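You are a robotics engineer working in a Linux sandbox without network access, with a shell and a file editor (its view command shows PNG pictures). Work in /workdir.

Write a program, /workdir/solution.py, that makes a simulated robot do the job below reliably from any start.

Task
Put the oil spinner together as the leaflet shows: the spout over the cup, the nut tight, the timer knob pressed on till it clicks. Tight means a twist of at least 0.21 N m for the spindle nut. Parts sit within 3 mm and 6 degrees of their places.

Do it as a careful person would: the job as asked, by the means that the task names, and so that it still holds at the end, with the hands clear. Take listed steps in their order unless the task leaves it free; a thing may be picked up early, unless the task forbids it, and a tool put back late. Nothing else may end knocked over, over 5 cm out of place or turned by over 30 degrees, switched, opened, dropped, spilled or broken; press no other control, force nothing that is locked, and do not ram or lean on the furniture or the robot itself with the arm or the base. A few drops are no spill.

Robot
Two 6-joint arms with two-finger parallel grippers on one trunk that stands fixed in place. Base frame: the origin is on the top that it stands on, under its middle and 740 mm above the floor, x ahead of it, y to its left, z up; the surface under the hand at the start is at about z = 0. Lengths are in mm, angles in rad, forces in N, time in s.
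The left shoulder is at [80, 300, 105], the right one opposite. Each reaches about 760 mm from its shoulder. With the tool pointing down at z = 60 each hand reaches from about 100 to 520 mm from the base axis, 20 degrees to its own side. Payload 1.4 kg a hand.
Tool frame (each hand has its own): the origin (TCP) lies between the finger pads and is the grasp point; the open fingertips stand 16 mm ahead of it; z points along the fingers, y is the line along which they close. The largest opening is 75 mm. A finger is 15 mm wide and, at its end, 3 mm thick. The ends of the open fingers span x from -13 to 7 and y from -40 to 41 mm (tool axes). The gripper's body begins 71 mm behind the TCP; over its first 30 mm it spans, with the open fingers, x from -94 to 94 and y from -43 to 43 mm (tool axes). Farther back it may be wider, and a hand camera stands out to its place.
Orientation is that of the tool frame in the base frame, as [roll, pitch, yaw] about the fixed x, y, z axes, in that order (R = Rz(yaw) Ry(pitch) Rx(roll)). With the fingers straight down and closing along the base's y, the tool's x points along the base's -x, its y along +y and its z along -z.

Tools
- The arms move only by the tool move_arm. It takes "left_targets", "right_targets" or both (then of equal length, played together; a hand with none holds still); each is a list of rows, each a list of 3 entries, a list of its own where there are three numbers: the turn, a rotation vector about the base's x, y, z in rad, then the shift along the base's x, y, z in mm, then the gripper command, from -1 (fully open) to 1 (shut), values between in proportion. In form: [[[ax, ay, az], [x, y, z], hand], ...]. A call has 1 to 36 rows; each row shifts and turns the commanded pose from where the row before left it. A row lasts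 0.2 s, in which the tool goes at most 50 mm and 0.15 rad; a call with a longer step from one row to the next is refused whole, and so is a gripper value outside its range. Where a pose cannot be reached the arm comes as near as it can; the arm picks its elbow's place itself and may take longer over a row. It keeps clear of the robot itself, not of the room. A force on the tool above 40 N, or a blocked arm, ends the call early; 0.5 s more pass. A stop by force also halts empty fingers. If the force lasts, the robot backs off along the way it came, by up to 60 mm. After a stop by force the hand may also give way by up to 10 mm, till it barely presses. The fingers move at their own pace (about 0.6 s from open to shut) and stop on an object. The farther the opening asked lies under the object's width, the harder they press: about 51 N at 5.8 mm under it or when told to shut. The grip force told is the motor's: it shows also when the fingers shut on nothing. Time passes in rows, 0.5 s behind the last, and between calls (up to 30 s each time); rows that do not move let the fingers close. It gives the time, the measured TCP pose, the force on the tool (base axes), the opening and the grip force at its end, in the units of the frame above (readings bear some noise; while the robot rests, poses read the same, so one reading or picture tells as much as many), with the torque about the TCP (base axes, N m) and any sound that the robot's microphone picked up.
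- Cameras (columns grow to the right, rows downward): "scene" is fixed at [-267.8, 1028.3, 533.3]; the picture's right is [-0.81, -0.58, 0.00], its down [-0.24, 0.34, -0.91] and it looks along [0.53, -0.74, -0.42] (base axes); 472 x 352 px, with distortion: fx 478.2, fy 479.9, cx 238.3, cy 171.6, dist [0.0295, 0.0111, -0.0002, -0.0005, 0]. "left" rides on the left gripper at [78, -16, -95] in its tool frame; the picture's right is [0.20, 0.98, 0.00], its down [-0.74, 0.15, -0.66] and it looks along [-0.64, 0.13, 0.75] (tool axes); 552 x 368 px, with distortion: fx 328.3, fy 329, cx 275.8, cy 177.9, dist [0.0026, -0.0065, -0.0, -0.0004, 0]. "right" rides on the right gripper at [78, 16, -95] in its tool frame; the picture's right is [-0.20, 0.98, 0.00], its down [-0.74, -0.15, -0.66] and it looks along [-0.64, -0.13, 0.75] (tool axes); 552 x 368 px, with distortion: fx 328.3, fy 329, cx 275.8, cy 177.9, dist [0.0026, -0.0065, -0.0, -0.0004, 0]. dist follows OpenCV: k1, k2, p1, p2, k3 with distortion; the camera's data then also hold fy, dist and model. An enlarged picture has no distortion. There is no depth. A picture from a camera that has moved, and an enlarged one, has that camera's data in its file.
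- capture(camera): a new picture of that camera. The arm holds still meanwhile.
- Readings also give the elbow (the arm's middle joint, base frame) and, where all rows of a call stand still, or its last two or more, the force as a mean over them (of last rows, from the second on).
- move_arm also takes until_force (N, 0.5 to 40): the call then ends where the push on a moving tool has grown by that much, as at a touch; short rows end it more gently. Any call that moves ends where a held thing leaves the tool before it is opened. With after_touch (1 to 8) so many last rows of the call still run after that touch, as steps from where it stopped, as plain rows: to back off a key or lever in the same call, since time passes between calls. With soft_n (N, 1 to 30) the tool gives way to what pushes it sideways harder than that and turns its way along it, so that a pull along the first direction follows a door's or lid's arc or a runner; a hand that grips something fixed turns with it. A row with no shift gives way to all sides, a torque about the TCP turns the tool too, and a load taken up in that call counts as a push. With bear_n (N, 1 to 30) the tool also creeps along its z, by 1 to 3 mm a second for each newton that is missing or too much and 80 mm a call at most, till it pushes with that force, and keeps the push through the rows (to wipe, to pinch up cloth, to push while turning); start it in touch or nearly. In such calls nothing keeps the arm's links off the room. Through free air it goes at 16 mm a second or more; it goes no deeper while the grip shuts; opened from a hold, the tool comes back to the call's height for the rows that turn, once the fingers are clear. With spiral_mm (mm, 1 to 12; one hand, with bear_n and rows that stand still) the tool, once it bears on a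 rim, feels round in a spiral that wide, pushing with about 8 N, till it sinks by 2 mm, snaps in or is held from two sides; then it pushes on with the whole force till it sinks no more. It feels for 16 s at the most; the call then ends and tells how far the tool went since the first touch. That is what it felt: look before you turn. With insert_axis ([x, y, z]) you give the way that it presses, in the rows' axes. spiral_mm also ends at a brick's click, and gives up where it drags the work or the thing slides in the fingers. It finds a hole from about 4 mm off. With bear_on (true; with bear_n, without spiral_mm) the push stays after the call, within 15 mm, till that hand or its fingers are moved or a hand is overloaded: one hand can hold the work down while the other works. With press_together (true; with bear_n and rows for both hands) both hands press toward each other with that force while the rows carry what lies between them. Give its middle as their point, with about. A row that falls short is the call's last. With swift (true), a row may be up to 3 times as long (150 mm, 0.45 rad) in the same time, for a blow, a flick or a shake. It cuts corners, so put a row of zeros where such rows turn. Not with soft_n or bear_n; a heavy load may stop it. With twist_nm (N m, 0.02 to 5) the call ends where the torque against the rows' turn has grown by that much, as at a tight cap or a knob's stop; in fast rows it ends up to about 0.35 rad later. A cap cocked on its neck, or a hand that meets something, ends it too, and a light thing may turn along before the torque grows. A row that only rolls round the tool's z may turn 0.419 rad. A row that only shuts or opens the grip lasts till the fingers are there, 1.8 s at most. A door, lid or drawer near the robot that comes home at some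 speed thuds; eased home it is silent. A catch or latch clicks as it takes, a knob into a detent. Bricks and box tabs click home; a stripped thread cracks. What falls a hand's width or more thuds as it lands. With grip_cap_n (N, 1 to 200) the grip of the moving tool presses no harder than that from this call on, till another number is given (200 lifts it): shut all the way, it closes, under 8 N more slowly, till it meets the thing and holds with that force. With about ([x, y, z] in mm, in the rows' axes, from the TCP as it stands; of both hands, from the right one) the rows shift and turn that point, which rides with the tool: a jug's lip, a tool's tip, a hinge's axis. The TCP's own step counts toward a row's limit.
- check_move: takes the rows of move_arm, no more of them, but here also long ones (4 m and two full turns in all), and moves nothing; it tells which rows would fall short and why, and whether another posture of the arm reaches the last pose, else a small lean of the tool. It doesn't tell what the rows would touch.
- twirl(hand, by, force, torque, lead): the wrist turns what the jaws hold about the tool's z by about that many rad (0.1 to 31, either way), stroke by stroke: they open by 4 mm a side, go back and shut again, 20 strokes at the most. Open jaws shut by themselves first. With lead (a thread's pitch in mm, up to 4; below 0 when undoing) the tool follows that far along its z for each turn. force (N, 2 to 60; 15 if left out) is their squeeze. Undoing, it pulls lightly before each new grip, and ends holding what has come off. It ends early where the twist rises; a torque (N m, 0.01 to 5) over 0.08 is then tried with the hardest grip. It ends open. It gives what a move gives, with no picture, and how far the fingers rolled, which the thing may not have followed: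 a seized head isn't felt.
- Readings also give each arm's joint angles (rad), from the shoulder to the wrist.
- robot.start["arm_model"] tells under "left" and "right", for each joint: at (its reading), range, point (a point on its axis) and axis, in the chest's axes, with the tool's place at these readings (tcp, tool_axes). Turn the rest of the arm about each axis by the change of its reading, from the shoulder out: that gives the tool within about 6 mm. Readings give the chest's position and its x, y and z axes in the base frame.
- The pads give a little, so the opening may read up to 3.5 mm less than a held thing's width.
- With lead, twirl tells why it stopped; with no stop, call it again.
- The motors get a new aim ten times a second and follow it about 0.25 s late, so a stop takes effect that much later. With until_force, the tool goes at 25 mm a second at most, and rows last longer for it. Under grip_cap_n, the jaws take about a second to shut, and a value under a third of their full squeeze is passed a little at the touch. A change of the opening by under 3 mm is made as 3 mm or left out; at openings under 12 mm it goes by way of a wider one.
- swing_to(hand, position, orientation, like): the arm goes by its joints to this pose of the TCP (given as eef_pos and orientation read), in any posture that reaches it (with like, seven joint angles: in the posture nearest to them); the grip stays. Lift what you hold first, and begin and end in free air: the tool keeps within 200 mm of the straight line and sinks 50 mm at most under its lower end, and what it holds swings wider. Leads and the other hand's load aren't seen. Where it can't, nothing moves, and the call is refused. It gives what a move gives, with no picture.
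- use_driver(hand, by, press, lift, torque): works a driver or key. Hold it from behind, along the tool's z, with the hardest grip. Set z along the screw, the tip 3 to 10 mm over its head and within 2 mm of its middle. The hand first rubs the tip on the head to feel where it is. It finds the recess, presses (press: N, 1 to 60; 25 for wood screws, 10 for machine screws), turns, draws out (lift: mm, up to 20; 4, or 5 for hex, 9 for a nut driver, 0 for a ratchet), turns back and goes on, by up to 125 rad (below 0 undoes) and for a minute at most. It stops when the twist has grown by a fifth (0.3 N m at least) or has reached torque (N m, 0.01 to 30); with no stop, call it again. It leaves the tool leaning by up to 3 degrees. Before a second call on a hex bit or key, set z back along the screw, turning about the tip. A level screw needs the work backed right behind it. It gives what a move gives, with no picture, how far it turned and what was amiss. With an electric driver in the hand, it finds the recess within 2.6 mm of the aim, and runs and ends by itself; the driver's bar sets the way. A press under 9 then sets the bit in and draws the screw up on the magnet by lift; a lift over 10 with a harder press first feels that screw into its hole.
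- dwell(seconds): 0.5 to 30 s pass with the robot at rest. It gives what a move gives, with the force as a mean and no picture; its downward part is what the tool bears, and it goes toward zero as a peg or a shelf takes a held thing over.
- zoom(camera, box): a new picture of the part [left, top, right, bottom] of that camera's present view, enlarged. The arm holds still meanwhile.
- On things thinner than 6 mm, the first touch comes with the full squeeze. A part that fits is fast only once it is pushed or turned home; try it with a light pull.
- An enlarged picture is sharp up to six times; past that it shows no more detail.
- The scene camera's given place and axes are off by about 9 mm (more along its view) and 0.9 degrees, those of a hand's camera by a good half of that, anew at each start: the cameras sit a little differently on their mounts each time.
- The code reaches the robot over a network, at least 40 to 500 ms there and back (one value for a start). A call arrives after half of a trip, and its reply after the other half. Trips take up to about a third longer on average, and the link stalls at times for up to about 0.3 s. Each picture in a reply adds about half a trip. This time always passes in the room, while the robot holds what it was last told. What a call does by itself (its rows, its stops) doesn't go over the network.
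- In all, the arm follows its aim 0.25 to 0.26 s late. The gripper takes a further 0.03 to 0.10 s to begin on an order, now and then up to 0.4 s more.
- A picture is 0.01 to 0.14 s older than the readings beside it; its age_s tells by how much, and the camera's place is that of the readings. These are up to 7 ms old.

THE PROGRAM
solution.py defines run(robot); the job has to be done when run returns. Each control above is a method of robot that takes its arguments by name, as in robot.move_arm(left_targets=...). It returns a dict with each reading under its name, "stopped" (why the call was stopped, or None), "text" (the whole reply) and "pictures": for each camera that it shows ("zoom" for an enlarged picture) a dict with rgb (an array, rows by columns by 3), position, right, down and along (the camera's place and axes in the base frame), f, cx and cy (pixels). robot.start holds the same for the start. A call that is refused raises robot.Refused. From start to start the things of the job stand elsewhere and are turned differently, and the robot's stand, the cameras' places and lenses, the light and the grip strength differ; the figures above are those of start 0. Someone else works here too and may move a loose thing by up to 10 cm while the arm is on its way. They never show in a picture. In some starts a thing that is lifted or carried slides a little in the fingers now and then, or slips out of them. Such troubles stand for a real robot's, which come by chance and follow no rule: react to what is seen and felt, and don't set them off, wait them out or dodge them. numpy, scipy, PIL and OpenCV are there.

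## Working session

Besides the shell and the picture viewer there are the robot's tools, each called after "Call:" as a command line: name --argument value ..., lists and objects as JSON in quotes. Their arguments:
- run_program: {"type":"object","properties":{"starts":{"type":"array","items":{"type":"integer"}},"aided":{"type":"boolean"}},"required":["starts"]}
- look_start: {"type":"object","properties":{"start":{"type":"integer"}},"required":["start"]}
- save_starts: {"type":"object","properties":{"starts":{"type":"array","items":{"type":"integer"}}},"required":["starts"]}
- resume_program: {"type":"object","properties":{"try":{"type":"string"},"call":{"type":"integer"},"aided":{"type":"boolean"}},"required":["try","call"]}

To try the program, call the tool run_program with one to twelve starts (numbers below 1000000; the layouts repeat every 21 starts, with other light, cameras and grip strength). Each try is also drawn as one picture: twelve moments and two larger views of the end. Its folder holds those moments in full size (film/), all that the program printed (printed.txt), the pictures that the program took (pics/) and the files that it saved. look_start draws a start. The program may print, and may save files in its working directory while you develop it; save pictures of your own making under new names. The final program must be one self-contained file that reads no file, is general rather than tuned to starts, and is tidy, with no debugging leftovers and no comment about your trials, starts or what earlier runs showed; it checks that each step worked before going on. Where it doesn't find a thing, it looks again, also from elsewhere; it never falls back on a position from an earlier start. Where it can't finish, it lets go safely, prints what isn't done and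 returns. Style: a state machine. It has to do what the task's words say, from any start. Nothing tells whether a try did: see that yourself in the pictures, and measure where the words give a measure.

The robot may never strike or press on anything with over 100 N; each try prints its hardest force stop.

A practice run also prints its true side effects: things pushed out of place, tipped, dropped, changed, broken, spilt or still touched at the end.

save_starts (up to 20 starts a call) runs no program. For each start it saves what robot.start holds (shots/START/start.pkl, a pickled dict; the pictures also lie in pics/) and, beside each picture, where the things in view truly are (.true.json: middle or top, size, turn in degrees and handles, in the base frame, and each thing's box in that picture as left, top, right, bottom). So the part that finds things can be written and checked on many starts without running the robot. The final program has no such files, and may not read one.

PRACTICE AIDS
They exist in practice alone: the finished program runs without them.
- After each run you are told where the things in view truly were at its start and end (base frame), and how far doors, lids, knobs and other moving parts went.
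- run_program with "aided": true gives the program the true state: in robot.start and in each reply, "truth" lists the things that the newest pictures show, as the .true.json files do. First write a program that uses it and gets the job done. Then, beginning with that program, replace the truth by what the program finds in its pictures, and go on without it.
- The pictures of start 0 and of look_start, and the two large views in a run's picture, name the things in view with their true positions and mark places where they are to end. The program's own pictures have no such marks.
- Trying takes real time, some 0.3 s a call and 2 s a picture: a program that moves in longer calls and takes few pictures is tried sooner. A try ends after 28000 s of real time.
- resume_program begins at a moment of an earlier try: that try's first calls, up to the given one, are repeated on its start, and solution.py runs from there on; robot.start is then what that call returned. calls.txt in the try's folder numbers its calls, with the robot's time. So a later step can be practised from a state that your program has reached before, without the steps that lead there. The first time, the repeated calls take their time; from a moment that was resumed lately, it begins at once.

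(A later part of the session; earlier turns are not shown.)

```bash
cd /workdir; cat mk.sh; ls dev; wc -l dev/{a_core,b_shapes,b_vision,c_world,d_motion,e_eyes,e_plan,f_task,z_dev,x}.py; cat dev/f_task.py
```

```text
#!/bin/bash
cd /workdir/dev; cat a_core.py b_shapes.py b_vision.py c_world.py d_motion.py e_eyes.py e_plan.py f_task.py z_dev.py "$@" > /workdir/solution.py; python3 -m py_compile /workdir/solution.py
a1.py
a2.py
a3.py
a4.py
a5.py
a6.py
a_core.py
b_shapes.py
b_vision.py
c_world.py
d_motion.py
e1.py
e2.py
e3.py
e_eyes.py
e_plan.py
ed.py
f_task.py
kin.py
lint.py
off.py
offl.py
old
p1.py
p2.py
p3.py
p4.py
p5.py
p6.py
p7.py
p8.py
sh0.py
st.py
t1.py
t10.py
t11.py
t12.py
t13.py
t14.py
t15.py
t16.py
t17.py
t18.py
t19.py
t2.py
t20.py
t21.py
t22.py
t23.py
t24.py
t25.py
t26.py
t27.py
t28.py
t29.py
t3.py
t30.py
t31.py
t32.py
t33.py
t34.py
t35.py
t36.py
t37.py
t38.py
t4.py
t40.py
t41.py
t42.py
t43.py
t44.py
t45.py
t46.py
t47.py
t48.py
t49.py
t5.py
t6.py
t7.py
t8.py
t9.py
vis.py
x.py
x1.py
x2.py
xh.py
z_dev.py
   171 dev/a_core.py
   152 dev/b_shapes.py
   267 dev/b_vision.py
   281 dev/c_world.py
   345 dev/d_motion.py
   409 dev/e_eyes.py
   210 dev/e_plan.py
   637 dev/f_task.py
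   100 dev/z_dev.py
    22 dev/x.py
  2594 total


# ---------------------------------------------------------------- the job

MOST_TROUBLES = 9
DRUM_PAUSE = 31.0
FORK_RISE = 12.0
NUT_PITCH = 1.3
SHORT_STROKE = 50 * DEG
TIGHT = 0.21
CLICK = "snap|click"


class Job:
    """The state machine: each state is a method that gives the next one, or None at the end."""

    def __init__(self, robot):
        self.robot, self.rng = robot, np.random.default_rng(1)
        start = robot.start
        mounts = {}
        for hand in HANDS:
            shot = start["pictures"][hand]
            axes = Rotation.from_matrix(np.column_stack([shot["right"], shot["down"], shot["along"]])).as_matrix()
            mounts[hand] = inverse(tool_reading(hand, start)) @ frame(shot["position"], axes)
        self.world = World(mounts, {hand: joint_reading(hand, start) for hand in HANDS})
        self.arms = {hand: Arm(hand, robot, self.world, self.rng) for hand in HANDS}
        self.eyes = Eyes(robot, self.world, self.arms, self.rng)
        self.planner = Planner(self.world)
        self.to_do = list(ORDER)
        self.troubles = dict.fromkeys(SHAPES, 0)
        self.shunned = {name: [] for name in SHAPES}
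        self.rested = set()
        self.taken_at, self.firm_strokes, self.fast = 0.0, 0, False
        self.part, self.plan, self.goal = "base", None, None
        self.knob_ready, self.lifted, self.checked = False, False, True
        self.onward = self.find_spinner

    @property
    def arm(self):
        return self.arms[self.plan.hand]

    def run(self):
        state = self.prepare
        for _ in range(250):
            try:
                state = state()
            except (Trouble, self.robot.Refused) as trouble:
                print(f"{self.part}: {trouble}")
                self.troubles[self.part] += 1
                state = self.recover if self.troubles[self.part] < MOST_TROUBLES else None
            if state is None:
                break
        self.finish()

    # ---- states

    def prepare(self):
        """Lifts both hands straight up out of whatever stands near them."""
        self.onward = self.prepare
        for hand, arm in self.arms.items():
            if arm.tool[2, 3] < 300:
                self.eyes.calibrate_mount(self.eyes.capture(hand) if self.troubles["base"] else self.eyes.blank[hand])
                tool, plane = forward(hand, arm.joints), turn(2, arm.joints[0])
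                leans = plane @ turn(1, -np.arange(0, 80, 2) * DEG) @ plane.T @ tool[:3, :3]
                ways = [solve(hand, frame([*tool[:2, 3], z], leans)) for z in np.linspace(tool[2, 3], 330, 7)[1:]]
                arm.follow([way[np.argmax(joint_room(way).clip(None, 0.12))] for way in ways], 25)
        self.onward = self.find_spinner
        return self.find_spinner

    def find_spinner(self):
        """Finds the spinner and shows it to both cameras from several sides, which calibrates the arms.

        That holds only if it stands still meanwhile, so the hand that saw it first also sees it last.
        """
        eyes, world, sights = self.eyes, self.world, {}
        self.part, self.onward = "base", self.find_spinner
        if world.poses:
            for arm in self.arms.values():
                arm.park()
            world.forget()
        if not eyes.find(["base"], 10):
            raise Trouble("it is not to be seen")
        first, second = sorted(HANDS, key=lambda hand: self.arms[hand].parked)
        for hand, slopes in ((first, (25, 50)), (second, (25, 50)), (second, (45, 85)), (first, (45, 85))):
            self.arms[OTHER[hand]].park()
            if eyes.view(hand, eyes.skin("base")[::5], (270, 420), slopes, apart=sights.get(hand)) is not None:
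                sights[hand] = world.camera(hand)[:3, 2]
                picture = eyes.capture(hand)
                eyes.calibrate_mount(picture)
                fit = eyes.track(picture, "base")
                if (not fit or fit.quality < 0.52 or fit.surprise > 14) and self.troubles["base"] < 4:
                    raise Trouble("it is no longer where it stood")
        self.onward = self.survey
        return self.survey

    def survey(self):
        self.eyes.find(self.to_do, 20)
        self.onward = self.choose
        return self.choose

    def choose(self):
        """Picks the next part, makes sure where it lies, and plans its way."""
        if not self.to_do:
            return None
        self.part = self.to_do[0]
        if self.part == "drum" and not self.knob_ready:
            # Beside the drum the knob may need a steeper grip than the table allows, so it waits on the timer box.
            plan = self.planner.plan("knob", "knob" in self.rested) if self.eyes.find(["knob"], 8) else None
            self.knob_ready = plan is None or plan.rest is None or self.troubles["knob"] > 4
            self.part = "drum" if self.knob_ready else "knob"
        name, eyes = self.part, self.eyes
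        if not eyes.find(["base", name], 12):
            raise Trouble("it is not to be seen")
        if name == "drum" and not eyes.find_spout():
            raise Trouble("its spout is not to be seen")
        if name in eyes.dropped:
            eyes.examine(name)
        self.make_plan()
        before = self.world.pose(name)
        self.arms[OTHER[self.plan.hand]].park()
        self.arm.open()
        size = SHAPES[name].footprint
        if eyes.view(self.plan.hand, eyes.skin(name), (170 + size, 280 + 1.5 * size), (40, 85)) is not None:
            if name not in eyes.look(self.plan.hand):
                self.lose("it is no longer where it lay")
        if np.linalg.norm(to_twist(inverse(before) @ self.world.pose(name)) * [1, 1, 1, 60, 60, 0]) > 5:
            self.make_plan()
            self.arms[OTHER[self.plan.hand]].park()
        return self.fetch

    def fetch(self):
        """Closes in on the part under the camera's eye, grips it and lifts it."""
        name, arm, world, shape = self.part, self.arm, self.world, SHAPES[self.part]
        arm.open(open_gap(name, 16))
        self.shunned[name].append((arm.hand, self.plan.grasp))
        self.reach([world.pose(name) @ self.plan.grasp @ frame(-APPROACH * UP)])
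        for back, tolerance in ((14, 3.0), (0, 1.6)):
            if name not in self.eyes.look(arm.hand):
                self.lose("it is no longer where it lay")
            arm.settle(world.pose(name) @ self.plan.grasp @ frame(-back * UP), spread(tolerance, 1.2 * tolerance))
        self.eyes.look(arm.hand)
        arm.settle(world.pose(name) @ self.plan.grasp, spread(1.6, 2.0))
        arm.close(shape.squeeze)
        self.taken_at, self.fast = world.position(name)[2], name not in ("nut", "knob")
        if self.taken_at < 3 * BOARD or name not in self.planner.lay:
            self.planner.lay[name] = frame([*world.position(name)[:2], BOARD / 2], turn(2, yaw_of(world.pose(name))))
        world.hand_over(name, arm.hand)
        world.loosen(name, world.about_pads(name, spread(2, [5, 3, 5] if name == "drum" else 3)))
        world.spin(name, 0, 4 * DEG)
        self.lifted = False
        self.check_grip()
        self.lift()
        self.lifted = True
        self.eyes.dropped.discard(name)
        self.check_grip()
        if name not in self.eyes.look(arm.hand) and name == "drum":
            self.lose("it did not come along")
        self.shunned[name].pop()
        return self.carry if self.plan.rest is None else self.set_down

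    def set_down(self):
        """Puts the part on a resting place, from where it can be taken in a better way."""
        name, arm, world = self.part, self.arm, self.world
        self.arms[OTHER[arm.hand]].park()
        for rest in [self.plan.rest] + self.planner.resting_places(name, self.planner.lay[name]):
            poses, margins = self.planner.resting_poses(arm.hand, name, rest)
            self.goal, ledge = inverse(world.pose("base")) @ poses[roomiest(margins)], rest[2, 3] > 3 * BOARD
            if margins.max() > 1 and (ledge or arm.go([self.tool_for(LIFT)])):
                break
        else:
            raise Trouble("the arm finds no place to set it down")
        if ledge:
            self.approach(LIFT / 3)
            self.align(LIFT / 3, (1.8, 2.0, 12.0))
            self.descend(-2.5)
            self.knob_ready = True
        else:
            self.check_grip()
            self.eyes.look(arm.hand)
            self.bring(10, (3.0, 1.5, 5.0))
            self.touch_down(18)
        self.release("base" if ledge else None, 16)
        world.loosen(name, np.diag(spread(2, 1) ** 2))
        self.rested.add(name)
        return self.choose

    def carry(self):
        """Brings the part over its seat and lines it up there; the drum also goes most of the way down the spindle."""
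        name, arm, shape = self.part, self.arm, SHAPES[self.part]
        self.goal, margin = self.planner.seating_pose(arm.hand, name)
        self.checked = False
        if not self.stays_on_spindle():
            if margin <= 0:
                self.plan.rest = self.planner.lay[name]
                raise Trouble("it cannot be seated as it is held")
            self.approach(shape.hover)
            if name == "drum":
                self.align(shape.hover, (3.0, 1.5, 6.0))
        if name == "drum":
            self.goal = seat_of(name)
            arm.line(self.tool_for(DRUM_PAUSE), 14)
            self.show_spout()
        return self.enter

    def enter(self):
        """Lines the part up and lowers it past the edge that it must clear; where it lands on that, it tries anew."""
        name, shape = self.part, SHAPES[self.part]
        edge = FORK_RISE if name == "drum" else shape.hover - HOVER
        above, goal = DRUM_PAUSE if name == "drum" else edge + 5, self.goal
        for attempt in range(7):
            if attempt == 1 and name == "drum":
                self.show_spout()
            elif attempt > 1 and name == "drum":
                self.goal = goal @ frame(rot=turn(2, (-1) ** attempt * (attempt // 2) * 4 * DEG))
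            elif attempt > 1:
                self.goal = shifted(goal, (0.6 + 0.3 * attempt) * shape.play[0] * turn(2, 2.4 * attempt)[0])
            self.align(above, shape.play)
            self.goal = goal
            self.descend(-3 if name == "drum" else edge - 9)
            self.watch()
            LOG("entered", self.miss(edge) * DG)
            if self.miss(edge)[2] < (-7 if name == "drum" else -3.7):
                return self.press if name == "knob" else self.lower
            self.check_grip()
            self.arm.line(shifted(self.arm.tool, -self.miss(above)[2] * UP), 8)
            self.arm.touching = False
        raise Trouble("it does not go in")

    def lower(self):
        """Lowers the part onto its seat, or as far down the spindle as the fingers reach, and lets go."""
        name, arm, shape = self.part, self.arm, SHAPES[self.part]
        if shape.entry == SPINDLE_TOP and name not in ("drum", "nut"):
            rises = np.arange(0, shape.fall + 1)
            tools = np.array([self.tool_for(rise) for rise in rises])
            spindle = apply(inverse(tools) @ self.world.pose("base"), [SPINDLE_TOP * UP])[:, 0, 2] - HOUSING[:, 2].max()
            free = np.minimum(spindle, self.world.clearance(arm.hand, arm.solve(tools), open_gap(name, 8), ignore=["base"]))
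            rise = rises[np.argmax(np.append(free[:-1] > 5, True))]
            arm.line(self.tool_for(rise or -2), 10)
            LOG("lowered", rise, self.miss(rise) * DG, FORCE(arm))
            if self.miss(rise)[2] > 6:
                raise Trouble("it sticks on the spindle")
        self.release("base", 8 if shape.fall else 14, min(shape.hover, 60) if name == "drum" else shape.hover)
        return self.screw if name == "nut" else self.check

    def screw(self):
        """Runs the nut down in long strokes until the twist rises, then draws it tight in short, slow ones."""
        world, shape = self.world, SHAPES["nut"]
        self.plan.hand, lean, first, last = self.planner.stroke()
        LOG("stroke", self.plan.hand, lean / DEG, first / DEG, last / DEG)
        arm, gap, middle = self.arm, open_gap("nut", 14), (first + last) / 2
        idle, firm, limit = [0.08], self.firm_strokes > 0, 1.2

        def grips(headings, rise=0.0, flatter=0.0):
            height = shape.seat[2] + np.clip(self.from_seat()[2], -5, 12) + shape.grip_height + rise
            return frame(world.position("base") + height * UP, attitude(headings, lean + flatter * DEG)) @ frame(-PAD)

        def heading():
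            return middle + wrap(np.arctan2(-arm.tool[0, 1], arm.tool[1, 1]) - middle)

        def sweep(end, rise=0.0):
            return arm.solve(grips(np.linspace(heading(), end, 14)[1:], rise))

        self.arms[OTHER[arm.hand]].park()
        arm.open(gap)
        self.reach([grips(middle, 12, flatter) @ frame(-32 * UP) for flatter in range(0, 31, 5)])
        self.look_at_nut()
        arm.line(grips(middle))
        for stroke in range(44):
            start, end = (middle + SHORT_STROKE / 2, middle - SHORT_STROKE / 2) if firm else (first, last)
            arm.follow(sweep(start), 46)
            if stroke % 4 == 0:
                self.look_at_nut()
            arm.settle(grips(start), spread([3, 3, 2.5], 4))
            arm.touching = True
            arm.close(15 if stroke < 3 and not firm else 200)
            self.check_grip()
            stopped = arm.twist(sweep(end, -1), 22 if firm else 46, (1.5 if firm else limit) * TIGHT)
            reading, turned = arm.reply[arm.hand + "_ft_torque"][2], start - heading()
            LOG("turn", stroke, firm, stopped, f"{turned / DEG:.0f}", self.miss(0)[:3], FORCE(arm), offset(arm.tool, grips(heading())) * DG, TRUTH("nut"))
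            arm.open(gap)
            arm.touching = False
            twist = reading - np.median(idle)
            strained = stopped or twist > TIGHT / 2
            self.firm_strokes += firm and strained
            self.fast = firm and (stopped or twist > 1.3 * TIGHT) and self.miss(0)[2] < 4 or self.firm_strokes > 6
< truncated lines 388-444 >
...5, 65)
        for attempt, hand in enumerate((self.plan.hand, OTHER[self.plan.hand], self.plan.hand)):
            if attempt:
                self.arms[OTHER[hand]].park()
            if eyes.view(hand, points, (200 + shape.radius, 340 + shape.radius), slopes) is not None:
                seen |= eyes.look(hand, points, 60)
            miss = to_twist(inverse(seat) @ world.poses[name])
            LOG("CHECK", name, seen, miss * DG)
            right = (np.linalg.norm(miss[:2]) < 5 and -8 < miss[2] < (5.5 if self.fast else 12)
                     and np.linalg.norm(miss[3:6 if name == "drum" else 5]) < (4.5 if self.fast else 9) * DEG)
            if right and (wanted <= seen or attempt == 2 and name in seen and self.troubles[name] > 2):
                if not self.fast:
                    return self.screw if name == "nut" else self.poke
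                self.to_do.remove(name)
                self.checked = True
                return self.choose
        self.checked = True
        if name not in seen:
            self.lose("it is not to be seen in its place")
        if wanted - seen:
            eyes.spout_views = []
        raise Trouble("it does not sit right")

    def recover(self):
        """After a trouble: tries again with a part that is still in the fingers, else frees the hands."""
        name, world = self.part, self.world
        for arm in self.arms.values():
            arm.touching = False
        if world.carrier.get(name) in HANDS:
            if not self.in_fingers():
                self.doubt_place()
            elif not self.lifted:
                self.release("base" if self.over_seat() else None, 16)
            else:
                if self.troubles[name] % 3 == 0:
                    self.plan.rest = self.planner.lay[name]
                self.lift()
                return self.carry if self.plan.rest is None else self.set_down
        for arm in self.arms.values():
            arm.open(min(arm.gap + 20, FULL_GAP))
            arm.withdraw()
        if name != "base" and name in world.poses and self.over_seat() and not self.checked:
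            return self.check
        if name == ORDER[0] and self.troubles[name] % 3 == 0:
            return self.find_spinner
        return self.onward

    def finish(self):
        """Puts down what is still held, takes the hands clear, and tells how things stand."""
        steps = [arm.clear_away for arm in self.arms.values()]
        if self.world.carrier.get(self.part) in HANDS and self.in_fingers():
            self.plan.rest = self.planner.lay[self.part]
            steps = [self.lift, self.set_down] + steps
        for step in steps:
            try:
                step()
            except (Trouble, self.robot.Refused) as trouble:
                print(trouble)
        print("Not done: " + ", ".join(self.to_do) if self.to_do else "The oil spinner is put together.")

    # ---- steps within states

    def make_plan(self):
        for daring in (0, 5, 10, 15):
            self.world.daring = daring
            self.plan = self.planner.plan(self.part, self.part in self.rested, self.shunned[self.part])
            if self.plan:
                return
        self.lose("no arm can bring it to its place")

    def doubt_place(self):
        """Gives up the belief about where the part is; it will be looked for on the table, from there on."""
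        world, name = self.world, self.part
        if world.carrier[name] and SHAPES[name].fallen:
            self.eyes.dropped.add(name)
        world.put(name, frame([*world.position(name)[:2], BOARD / 2], turn(2, yaw_of(world.pose(name)))),
                  lying_doubt(name, 12))
        world.evidence[name] = 0.0
        if name == "drum":
            self.eyes.spout_views = []

    def lose(self, why):
        """Ends a state for want of the part. One that was left on the spinner gets a second look there."""
        if self.world.carrier[self.part] != "base" or self.troubles[self.part] % 2:
            self.doubt_place()
        raise Trouble(why)

    def reach(self, poses):
        """Takes the hand to one of some poses; the other hand makes way if it must."""
        if not self.arm.go(poses):
            self.arms[OTHER[self.plan.hand]].park()
            if not self.arm.go(poses):
                raise Trouble(f"the {self.plan.hand} arm finds no free way")

    def in_fingers(self):
        LOG("gap", self.arm.gap, self.arm.reply[self.arm.hand + "_gripper_force"])
        if self.part == "drum":
            return 0.6 < self.arm.gap < 7 and self.world.sure("drum")
        return abs(self.arm.gap - SHAPES[self.part].grip_width + 1.5) < 6

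    def check_grip(self):
        if not self.in_fingers():
            self.lose("it is not in the fingers")

    def from_seat(self):
        return (inverse(self.world.pose("base")) @ self.world.pose(self.part))[:3, 3] - SHAPES[self.part].seat

    def over_seat(self):
        return np.linalg.norm(self.from_seat()[:2]) < 12

    def stays_on_spindle(self):
        """Whether the part is the drum, is well down the spindle, and needs only a small turn there."""
        turned = yaw_of(inverse(self.world.pose("base") @ seat_of("drum")) @ self.world.pose(self.part))
        return (self.part == "drum" and self.plan.rest is None and self.over_seat() and abs(turned) < 30 * DEG
                and self.from_seat()[2] < SHAPES["drum"].hover - 20)

    def lift(self):
        """Raises the held part off what it stood on, or off the spindle; a drum that stays on that, only a little."""
        name, arm, pose = self.part, self.arm, self.world.pose(self.part)
        rise = self.taken_at + LIFT - pose[2, 3]
        if self.over_seat():
            rise = (DRUM_PAUSE if self.stays_on_spindle() else SHAPES[name].hover) - self.from_seat()[2]
        if rise > 8:
            grasp = inverse(self.world.poses[name])
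            tools = np.array([shifted(pose @ tipped(grasp, tip * DEG) @ grasp, rise * UP) for tip in (0, 3, 6, 9)])
            arm.line(tools[joint_room(arm.solve(tools)).clip(None, 0.02).argmax()], 10)

    def approach(self, rise):
        """Brings the part to some height over its goal, once a camera has shown the spinner to be where it was."""
        name, world = self.part, self.world
        outward = world.pose("base")[:3, 0] * np.sign(round(self.goal[0, 3]))
        for ups in ((70, 50, 30, 15, 0), (0, 8, 20))[int(self.goal[2, 3] + rise > SPINDLE_TOP):]:
            self.reach([shifted(self.tool_for(rise + up), out * outward) for up in ups for out in (0, 15)])
            self.check_grip()
            world.loosen(name, world.about_pads(name, spread(0.8, 1.5)))
            seen = self.eyes.look(self.plan.hand)
            if not {"base", name} <= seen or ups[0] == 0:
                seen |= self.observe()
            if "base" not in seen:
                self.find_base()

    def look_at_nut(self):
        """Follows the nut down the spindle, as long as the drum's rim does not hide it."""
        if "nut" not in self.eyes.look(self.plan.hand):
            self.world.loosen("nut", np.diag(spread([0.5, 0.5, 2], 1) ** 2))

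    def push_home(self, point, most):
        """Presses a point of the tool straight down, harder and harder, until the knob clicks."""
        arm = self.arm
        joints, arm.sounds = arm.joints, ""
        try:
            for force in range(8, most + 1, 3):
                if not re.search(CLICK, arm.sounds):
                    arm.push(joints, point, force)
                    LOG("push", force, self.miss(0) * DG, FORCE(arm))
        except Trouble as trouble:
            print(trouble)
        self.fast = bool(re.search(CLICK, arm.sounds))
        arm.push(joints, point, 0)

    def spout_points(self):
        return apply(self.world.pose("drum"), block(np.linspace(98, 128, 6), (-7, 7), (3, 15)))

    def spout_view(self):
        """What the free hand's camera needs to tell where the spout points: not to see it level from the side."""
        return dict(hand=OTHER[self.plan.hand], targets=self.spout_points(), distances=(200, 560), slopes=(5, 75),
                    apart=self.world.pose("drum")[:3, 1], most_shared=0.82, margin=26)

    def show_spout(self):
        """Turns the drum on the spindle, if need be, until the free hand has seen where the spout points."""
        arm, world, other = self.arm, self.world, OTHER[self.plan.hand]
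        axis, start, joints, options = world.position("base"), arm.tool, arm.joints, []

        def way(begin, end):
            return arm.solve(np.array([turned_about(start, axis, angle) for angle in np.linspace(begin, end, 16)]))

        def turn_drum(begin, end):
            if begin != end:
                if world.clearance(arm.hand, way(begin, end)).min() < 8:
                    self.arms[other].park()
                arm.follow(way(begin, end)[1:], 20)

        for angle in np.array([0, 25, -25, 45, -45, 60, -60]) * DEG:
            path = way(0, angle)
            if not angle or joint_room(path).min() > 0.03 and world.clearance(arm.hand, path, ignore=[other]).min() > 4:
                world.joints[arm.hand] = path[-1]
                sees = next(self.eyes.viewpoints(**self.spout_view()), (None, np.zeros(1)))[1]
                options.append((min(sees.mean(), 0.8) - 0.1 * abs(angle), angle))
            if sum(score > 0.7 for score, _ in options) > 1:
                break
        world.joints[arm.hand], done = joints, 0.0
        LOG("spout views", [(round(s, 2), round(a / DEG)) for s, a in options])
        world.spin("drum", 0, 4 * DEG)
        for score, angle in sorted(options, reverse=True)[:3]:
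            if score > 0.2:
                turn_drum(done, angle)
                done = angle
                if self.eyes.view(**self.spout_view()) is not None:
                    if "spout" in self.eyes.look(other, np.vstack([self.eyes.skin("drum"), self.spout_points()])):
                        break
        turn_drum(done, 0.0)
        if done or self.arms[other].parked:
            self.observe()

    def find_base(self):
        self.world.evidence["base"] = min(self.world.evidence["base"], 0.7)
        if not self.eyes.find(["base"], 10):
            raise Trouble("the spinner is not to be seen")

    def tool_for(self, rise):
        """The tool's pose that holds the part at some height over its goal."""
        return self.world.pose("base") @ shifted(self.goal, rise * UP) @ inverse(self.world.poses[self.part])

    def miss(self, rise):
        """How far the part is from that pose, as a twist in the spinner's axes."""
        return offset(inverse(self.world.pose("base")) @ self.world.pose(self.part), shifted(self.goal, rise * UP))

    def work_points(self):
        """Points on the part and on what it is about to meet."""
        shape, base = SHAPES[self.part], self.world.pose("base")
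        if self.part == "drum" and self.miss(0)[2] < 2 * DRUM_PAUSE:
            return np.vstack([self.spout_points(), apply(base, block([-100], (-10, 10), np.linspace(88, 103, 4))),
                              apply(base, lathe((95, 70), (95, 125), steps=6))])
        entry = apply(base @ self.goal, lathe((6, shape.entry - shape.seat[2] - 2), steps=12))
        return np.vstack([self.eyes.skin(self.part)[::2], apply(base @ self.goal, shape.skin[::4]), entry])

    def observe(self, apart=None):
        """Sends the free hand to watch the work from the side."""
        size = min(SHAPES[self.part].footprint, 60)
        if apart is None:
            apart = self.world.position(self.part) - self.world.camera(self.plan.hand)[:3, 3]
        self.eyes.view(OTHER[self.plan.hand], self.work_points(), (190 + 1.5 * size, 330 + 1.5 * size), (5, 45),
                       apart=apart / np.linalg.norm(apart), margin=30)
        return self.watch()

    def watch(self):
        """Looks at the work with both cameras; gives the names of what was seen."""
        return self.eyes.look(self.plan.hand) | self.eyes.look(OTHER[self.plan.hand], self.work_points(), 25)

    def bring(self, rise, play):
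        """Puts the held part at some height over its goal, as well as the readings tell."""
        tolerance = spread([play[0], play[0], 2.5], [play[1], play[1], play[2]])
        self.arm.settle(self.world.pose("base") @ shifted(self.goal, rise * UP), tolerance, self.world.poses[self.part])
        return tolerance

    def doubt(self, tolerance):
        """How unsure the part's place over the spinner is, in tolerances, and in which direction most."""
        covariance = self.world.expect("base", self.part)[1]
        values, vectors = np.linalg.eigh(covariance[:2, :2])
        LOG("doubt", np.sqrt(np.diag(covariance)) * DG)
        return np.sqrt(values[1]) / tolerance[0], self.world.pose(self.part)[:3, :2] @ vectors[:, 1]

    def align(self, rise, play):
        """Corrects the held part's pose until the cameras show it straight over its goal."""
        for attempt in range(7):
            tolerance = self.bring(rise, play)
            seen = self.watch()
            self.check_grip()
            if not self.world.sure("base"):
                raise Trouble("the spinner is no longer where it stood")
            doubt, direction = self.doubt(tolerance)
            LOG("align", self.miss(rise) * DG, f"{doubt:.1f}", sorted(seen & {self.part, "base", "spout"}))
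            if (doubt > 0.7 or self.part not in seen) and attempt in (0, 2, 4):
                self.observe(direction)
            elif self.part in seen and np.linalg.norm(self.miss(rise) / tolerance) < 1.4 + attempt / 6:
                return
        raise Trouble("it does not line up")

    def descend(self, rise, pace=8.0):
        """Lowers the hand straight down, which leaves its sideways joints at rest."""
        self.arm.touching = True
        self.arm.line(shifted(self.arm.tool, -self.miss(rise)[2] * UP), pace)
        LOG("descend", rise, self.miss(rise) * DG, FORCE(self.arm))

    def touch_down(self, depth):
        """Lowers the hand in small steps until what it holds is borne from below, by depth at most."""
        arm, start = self.arm, self.arm.tool
        arm.touching = True
        for step in np.arange(6, depth + 1, 3):
            arm.line(shifted(start, -step * UP), 5)
            lag = arm.tool[2, 3] - start[2, 3] + step
            LOG("touch", step, f"lag {lag:.1f}", self.miss(0) * DG, FORCE(self.arm))
            if lag > 4.5:
                return

    def release(self, carrier, slack, rise=None):
        """Opens the fingers and takes them away, straight up to some height if one is given."""
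        name, arm = self.part, self.arm
        lift = 0 if rise is None else -self.miss(rise)[2]
        arm.open(open_gap(name, slack))
        arm.touching = False
        arm.bias[:] = 0
        self.world.hand_over(name, carrier)
        if lift:
            arm.line(shifted(arm.tool, lift * UP), 14)
        arm.withdraw()
```

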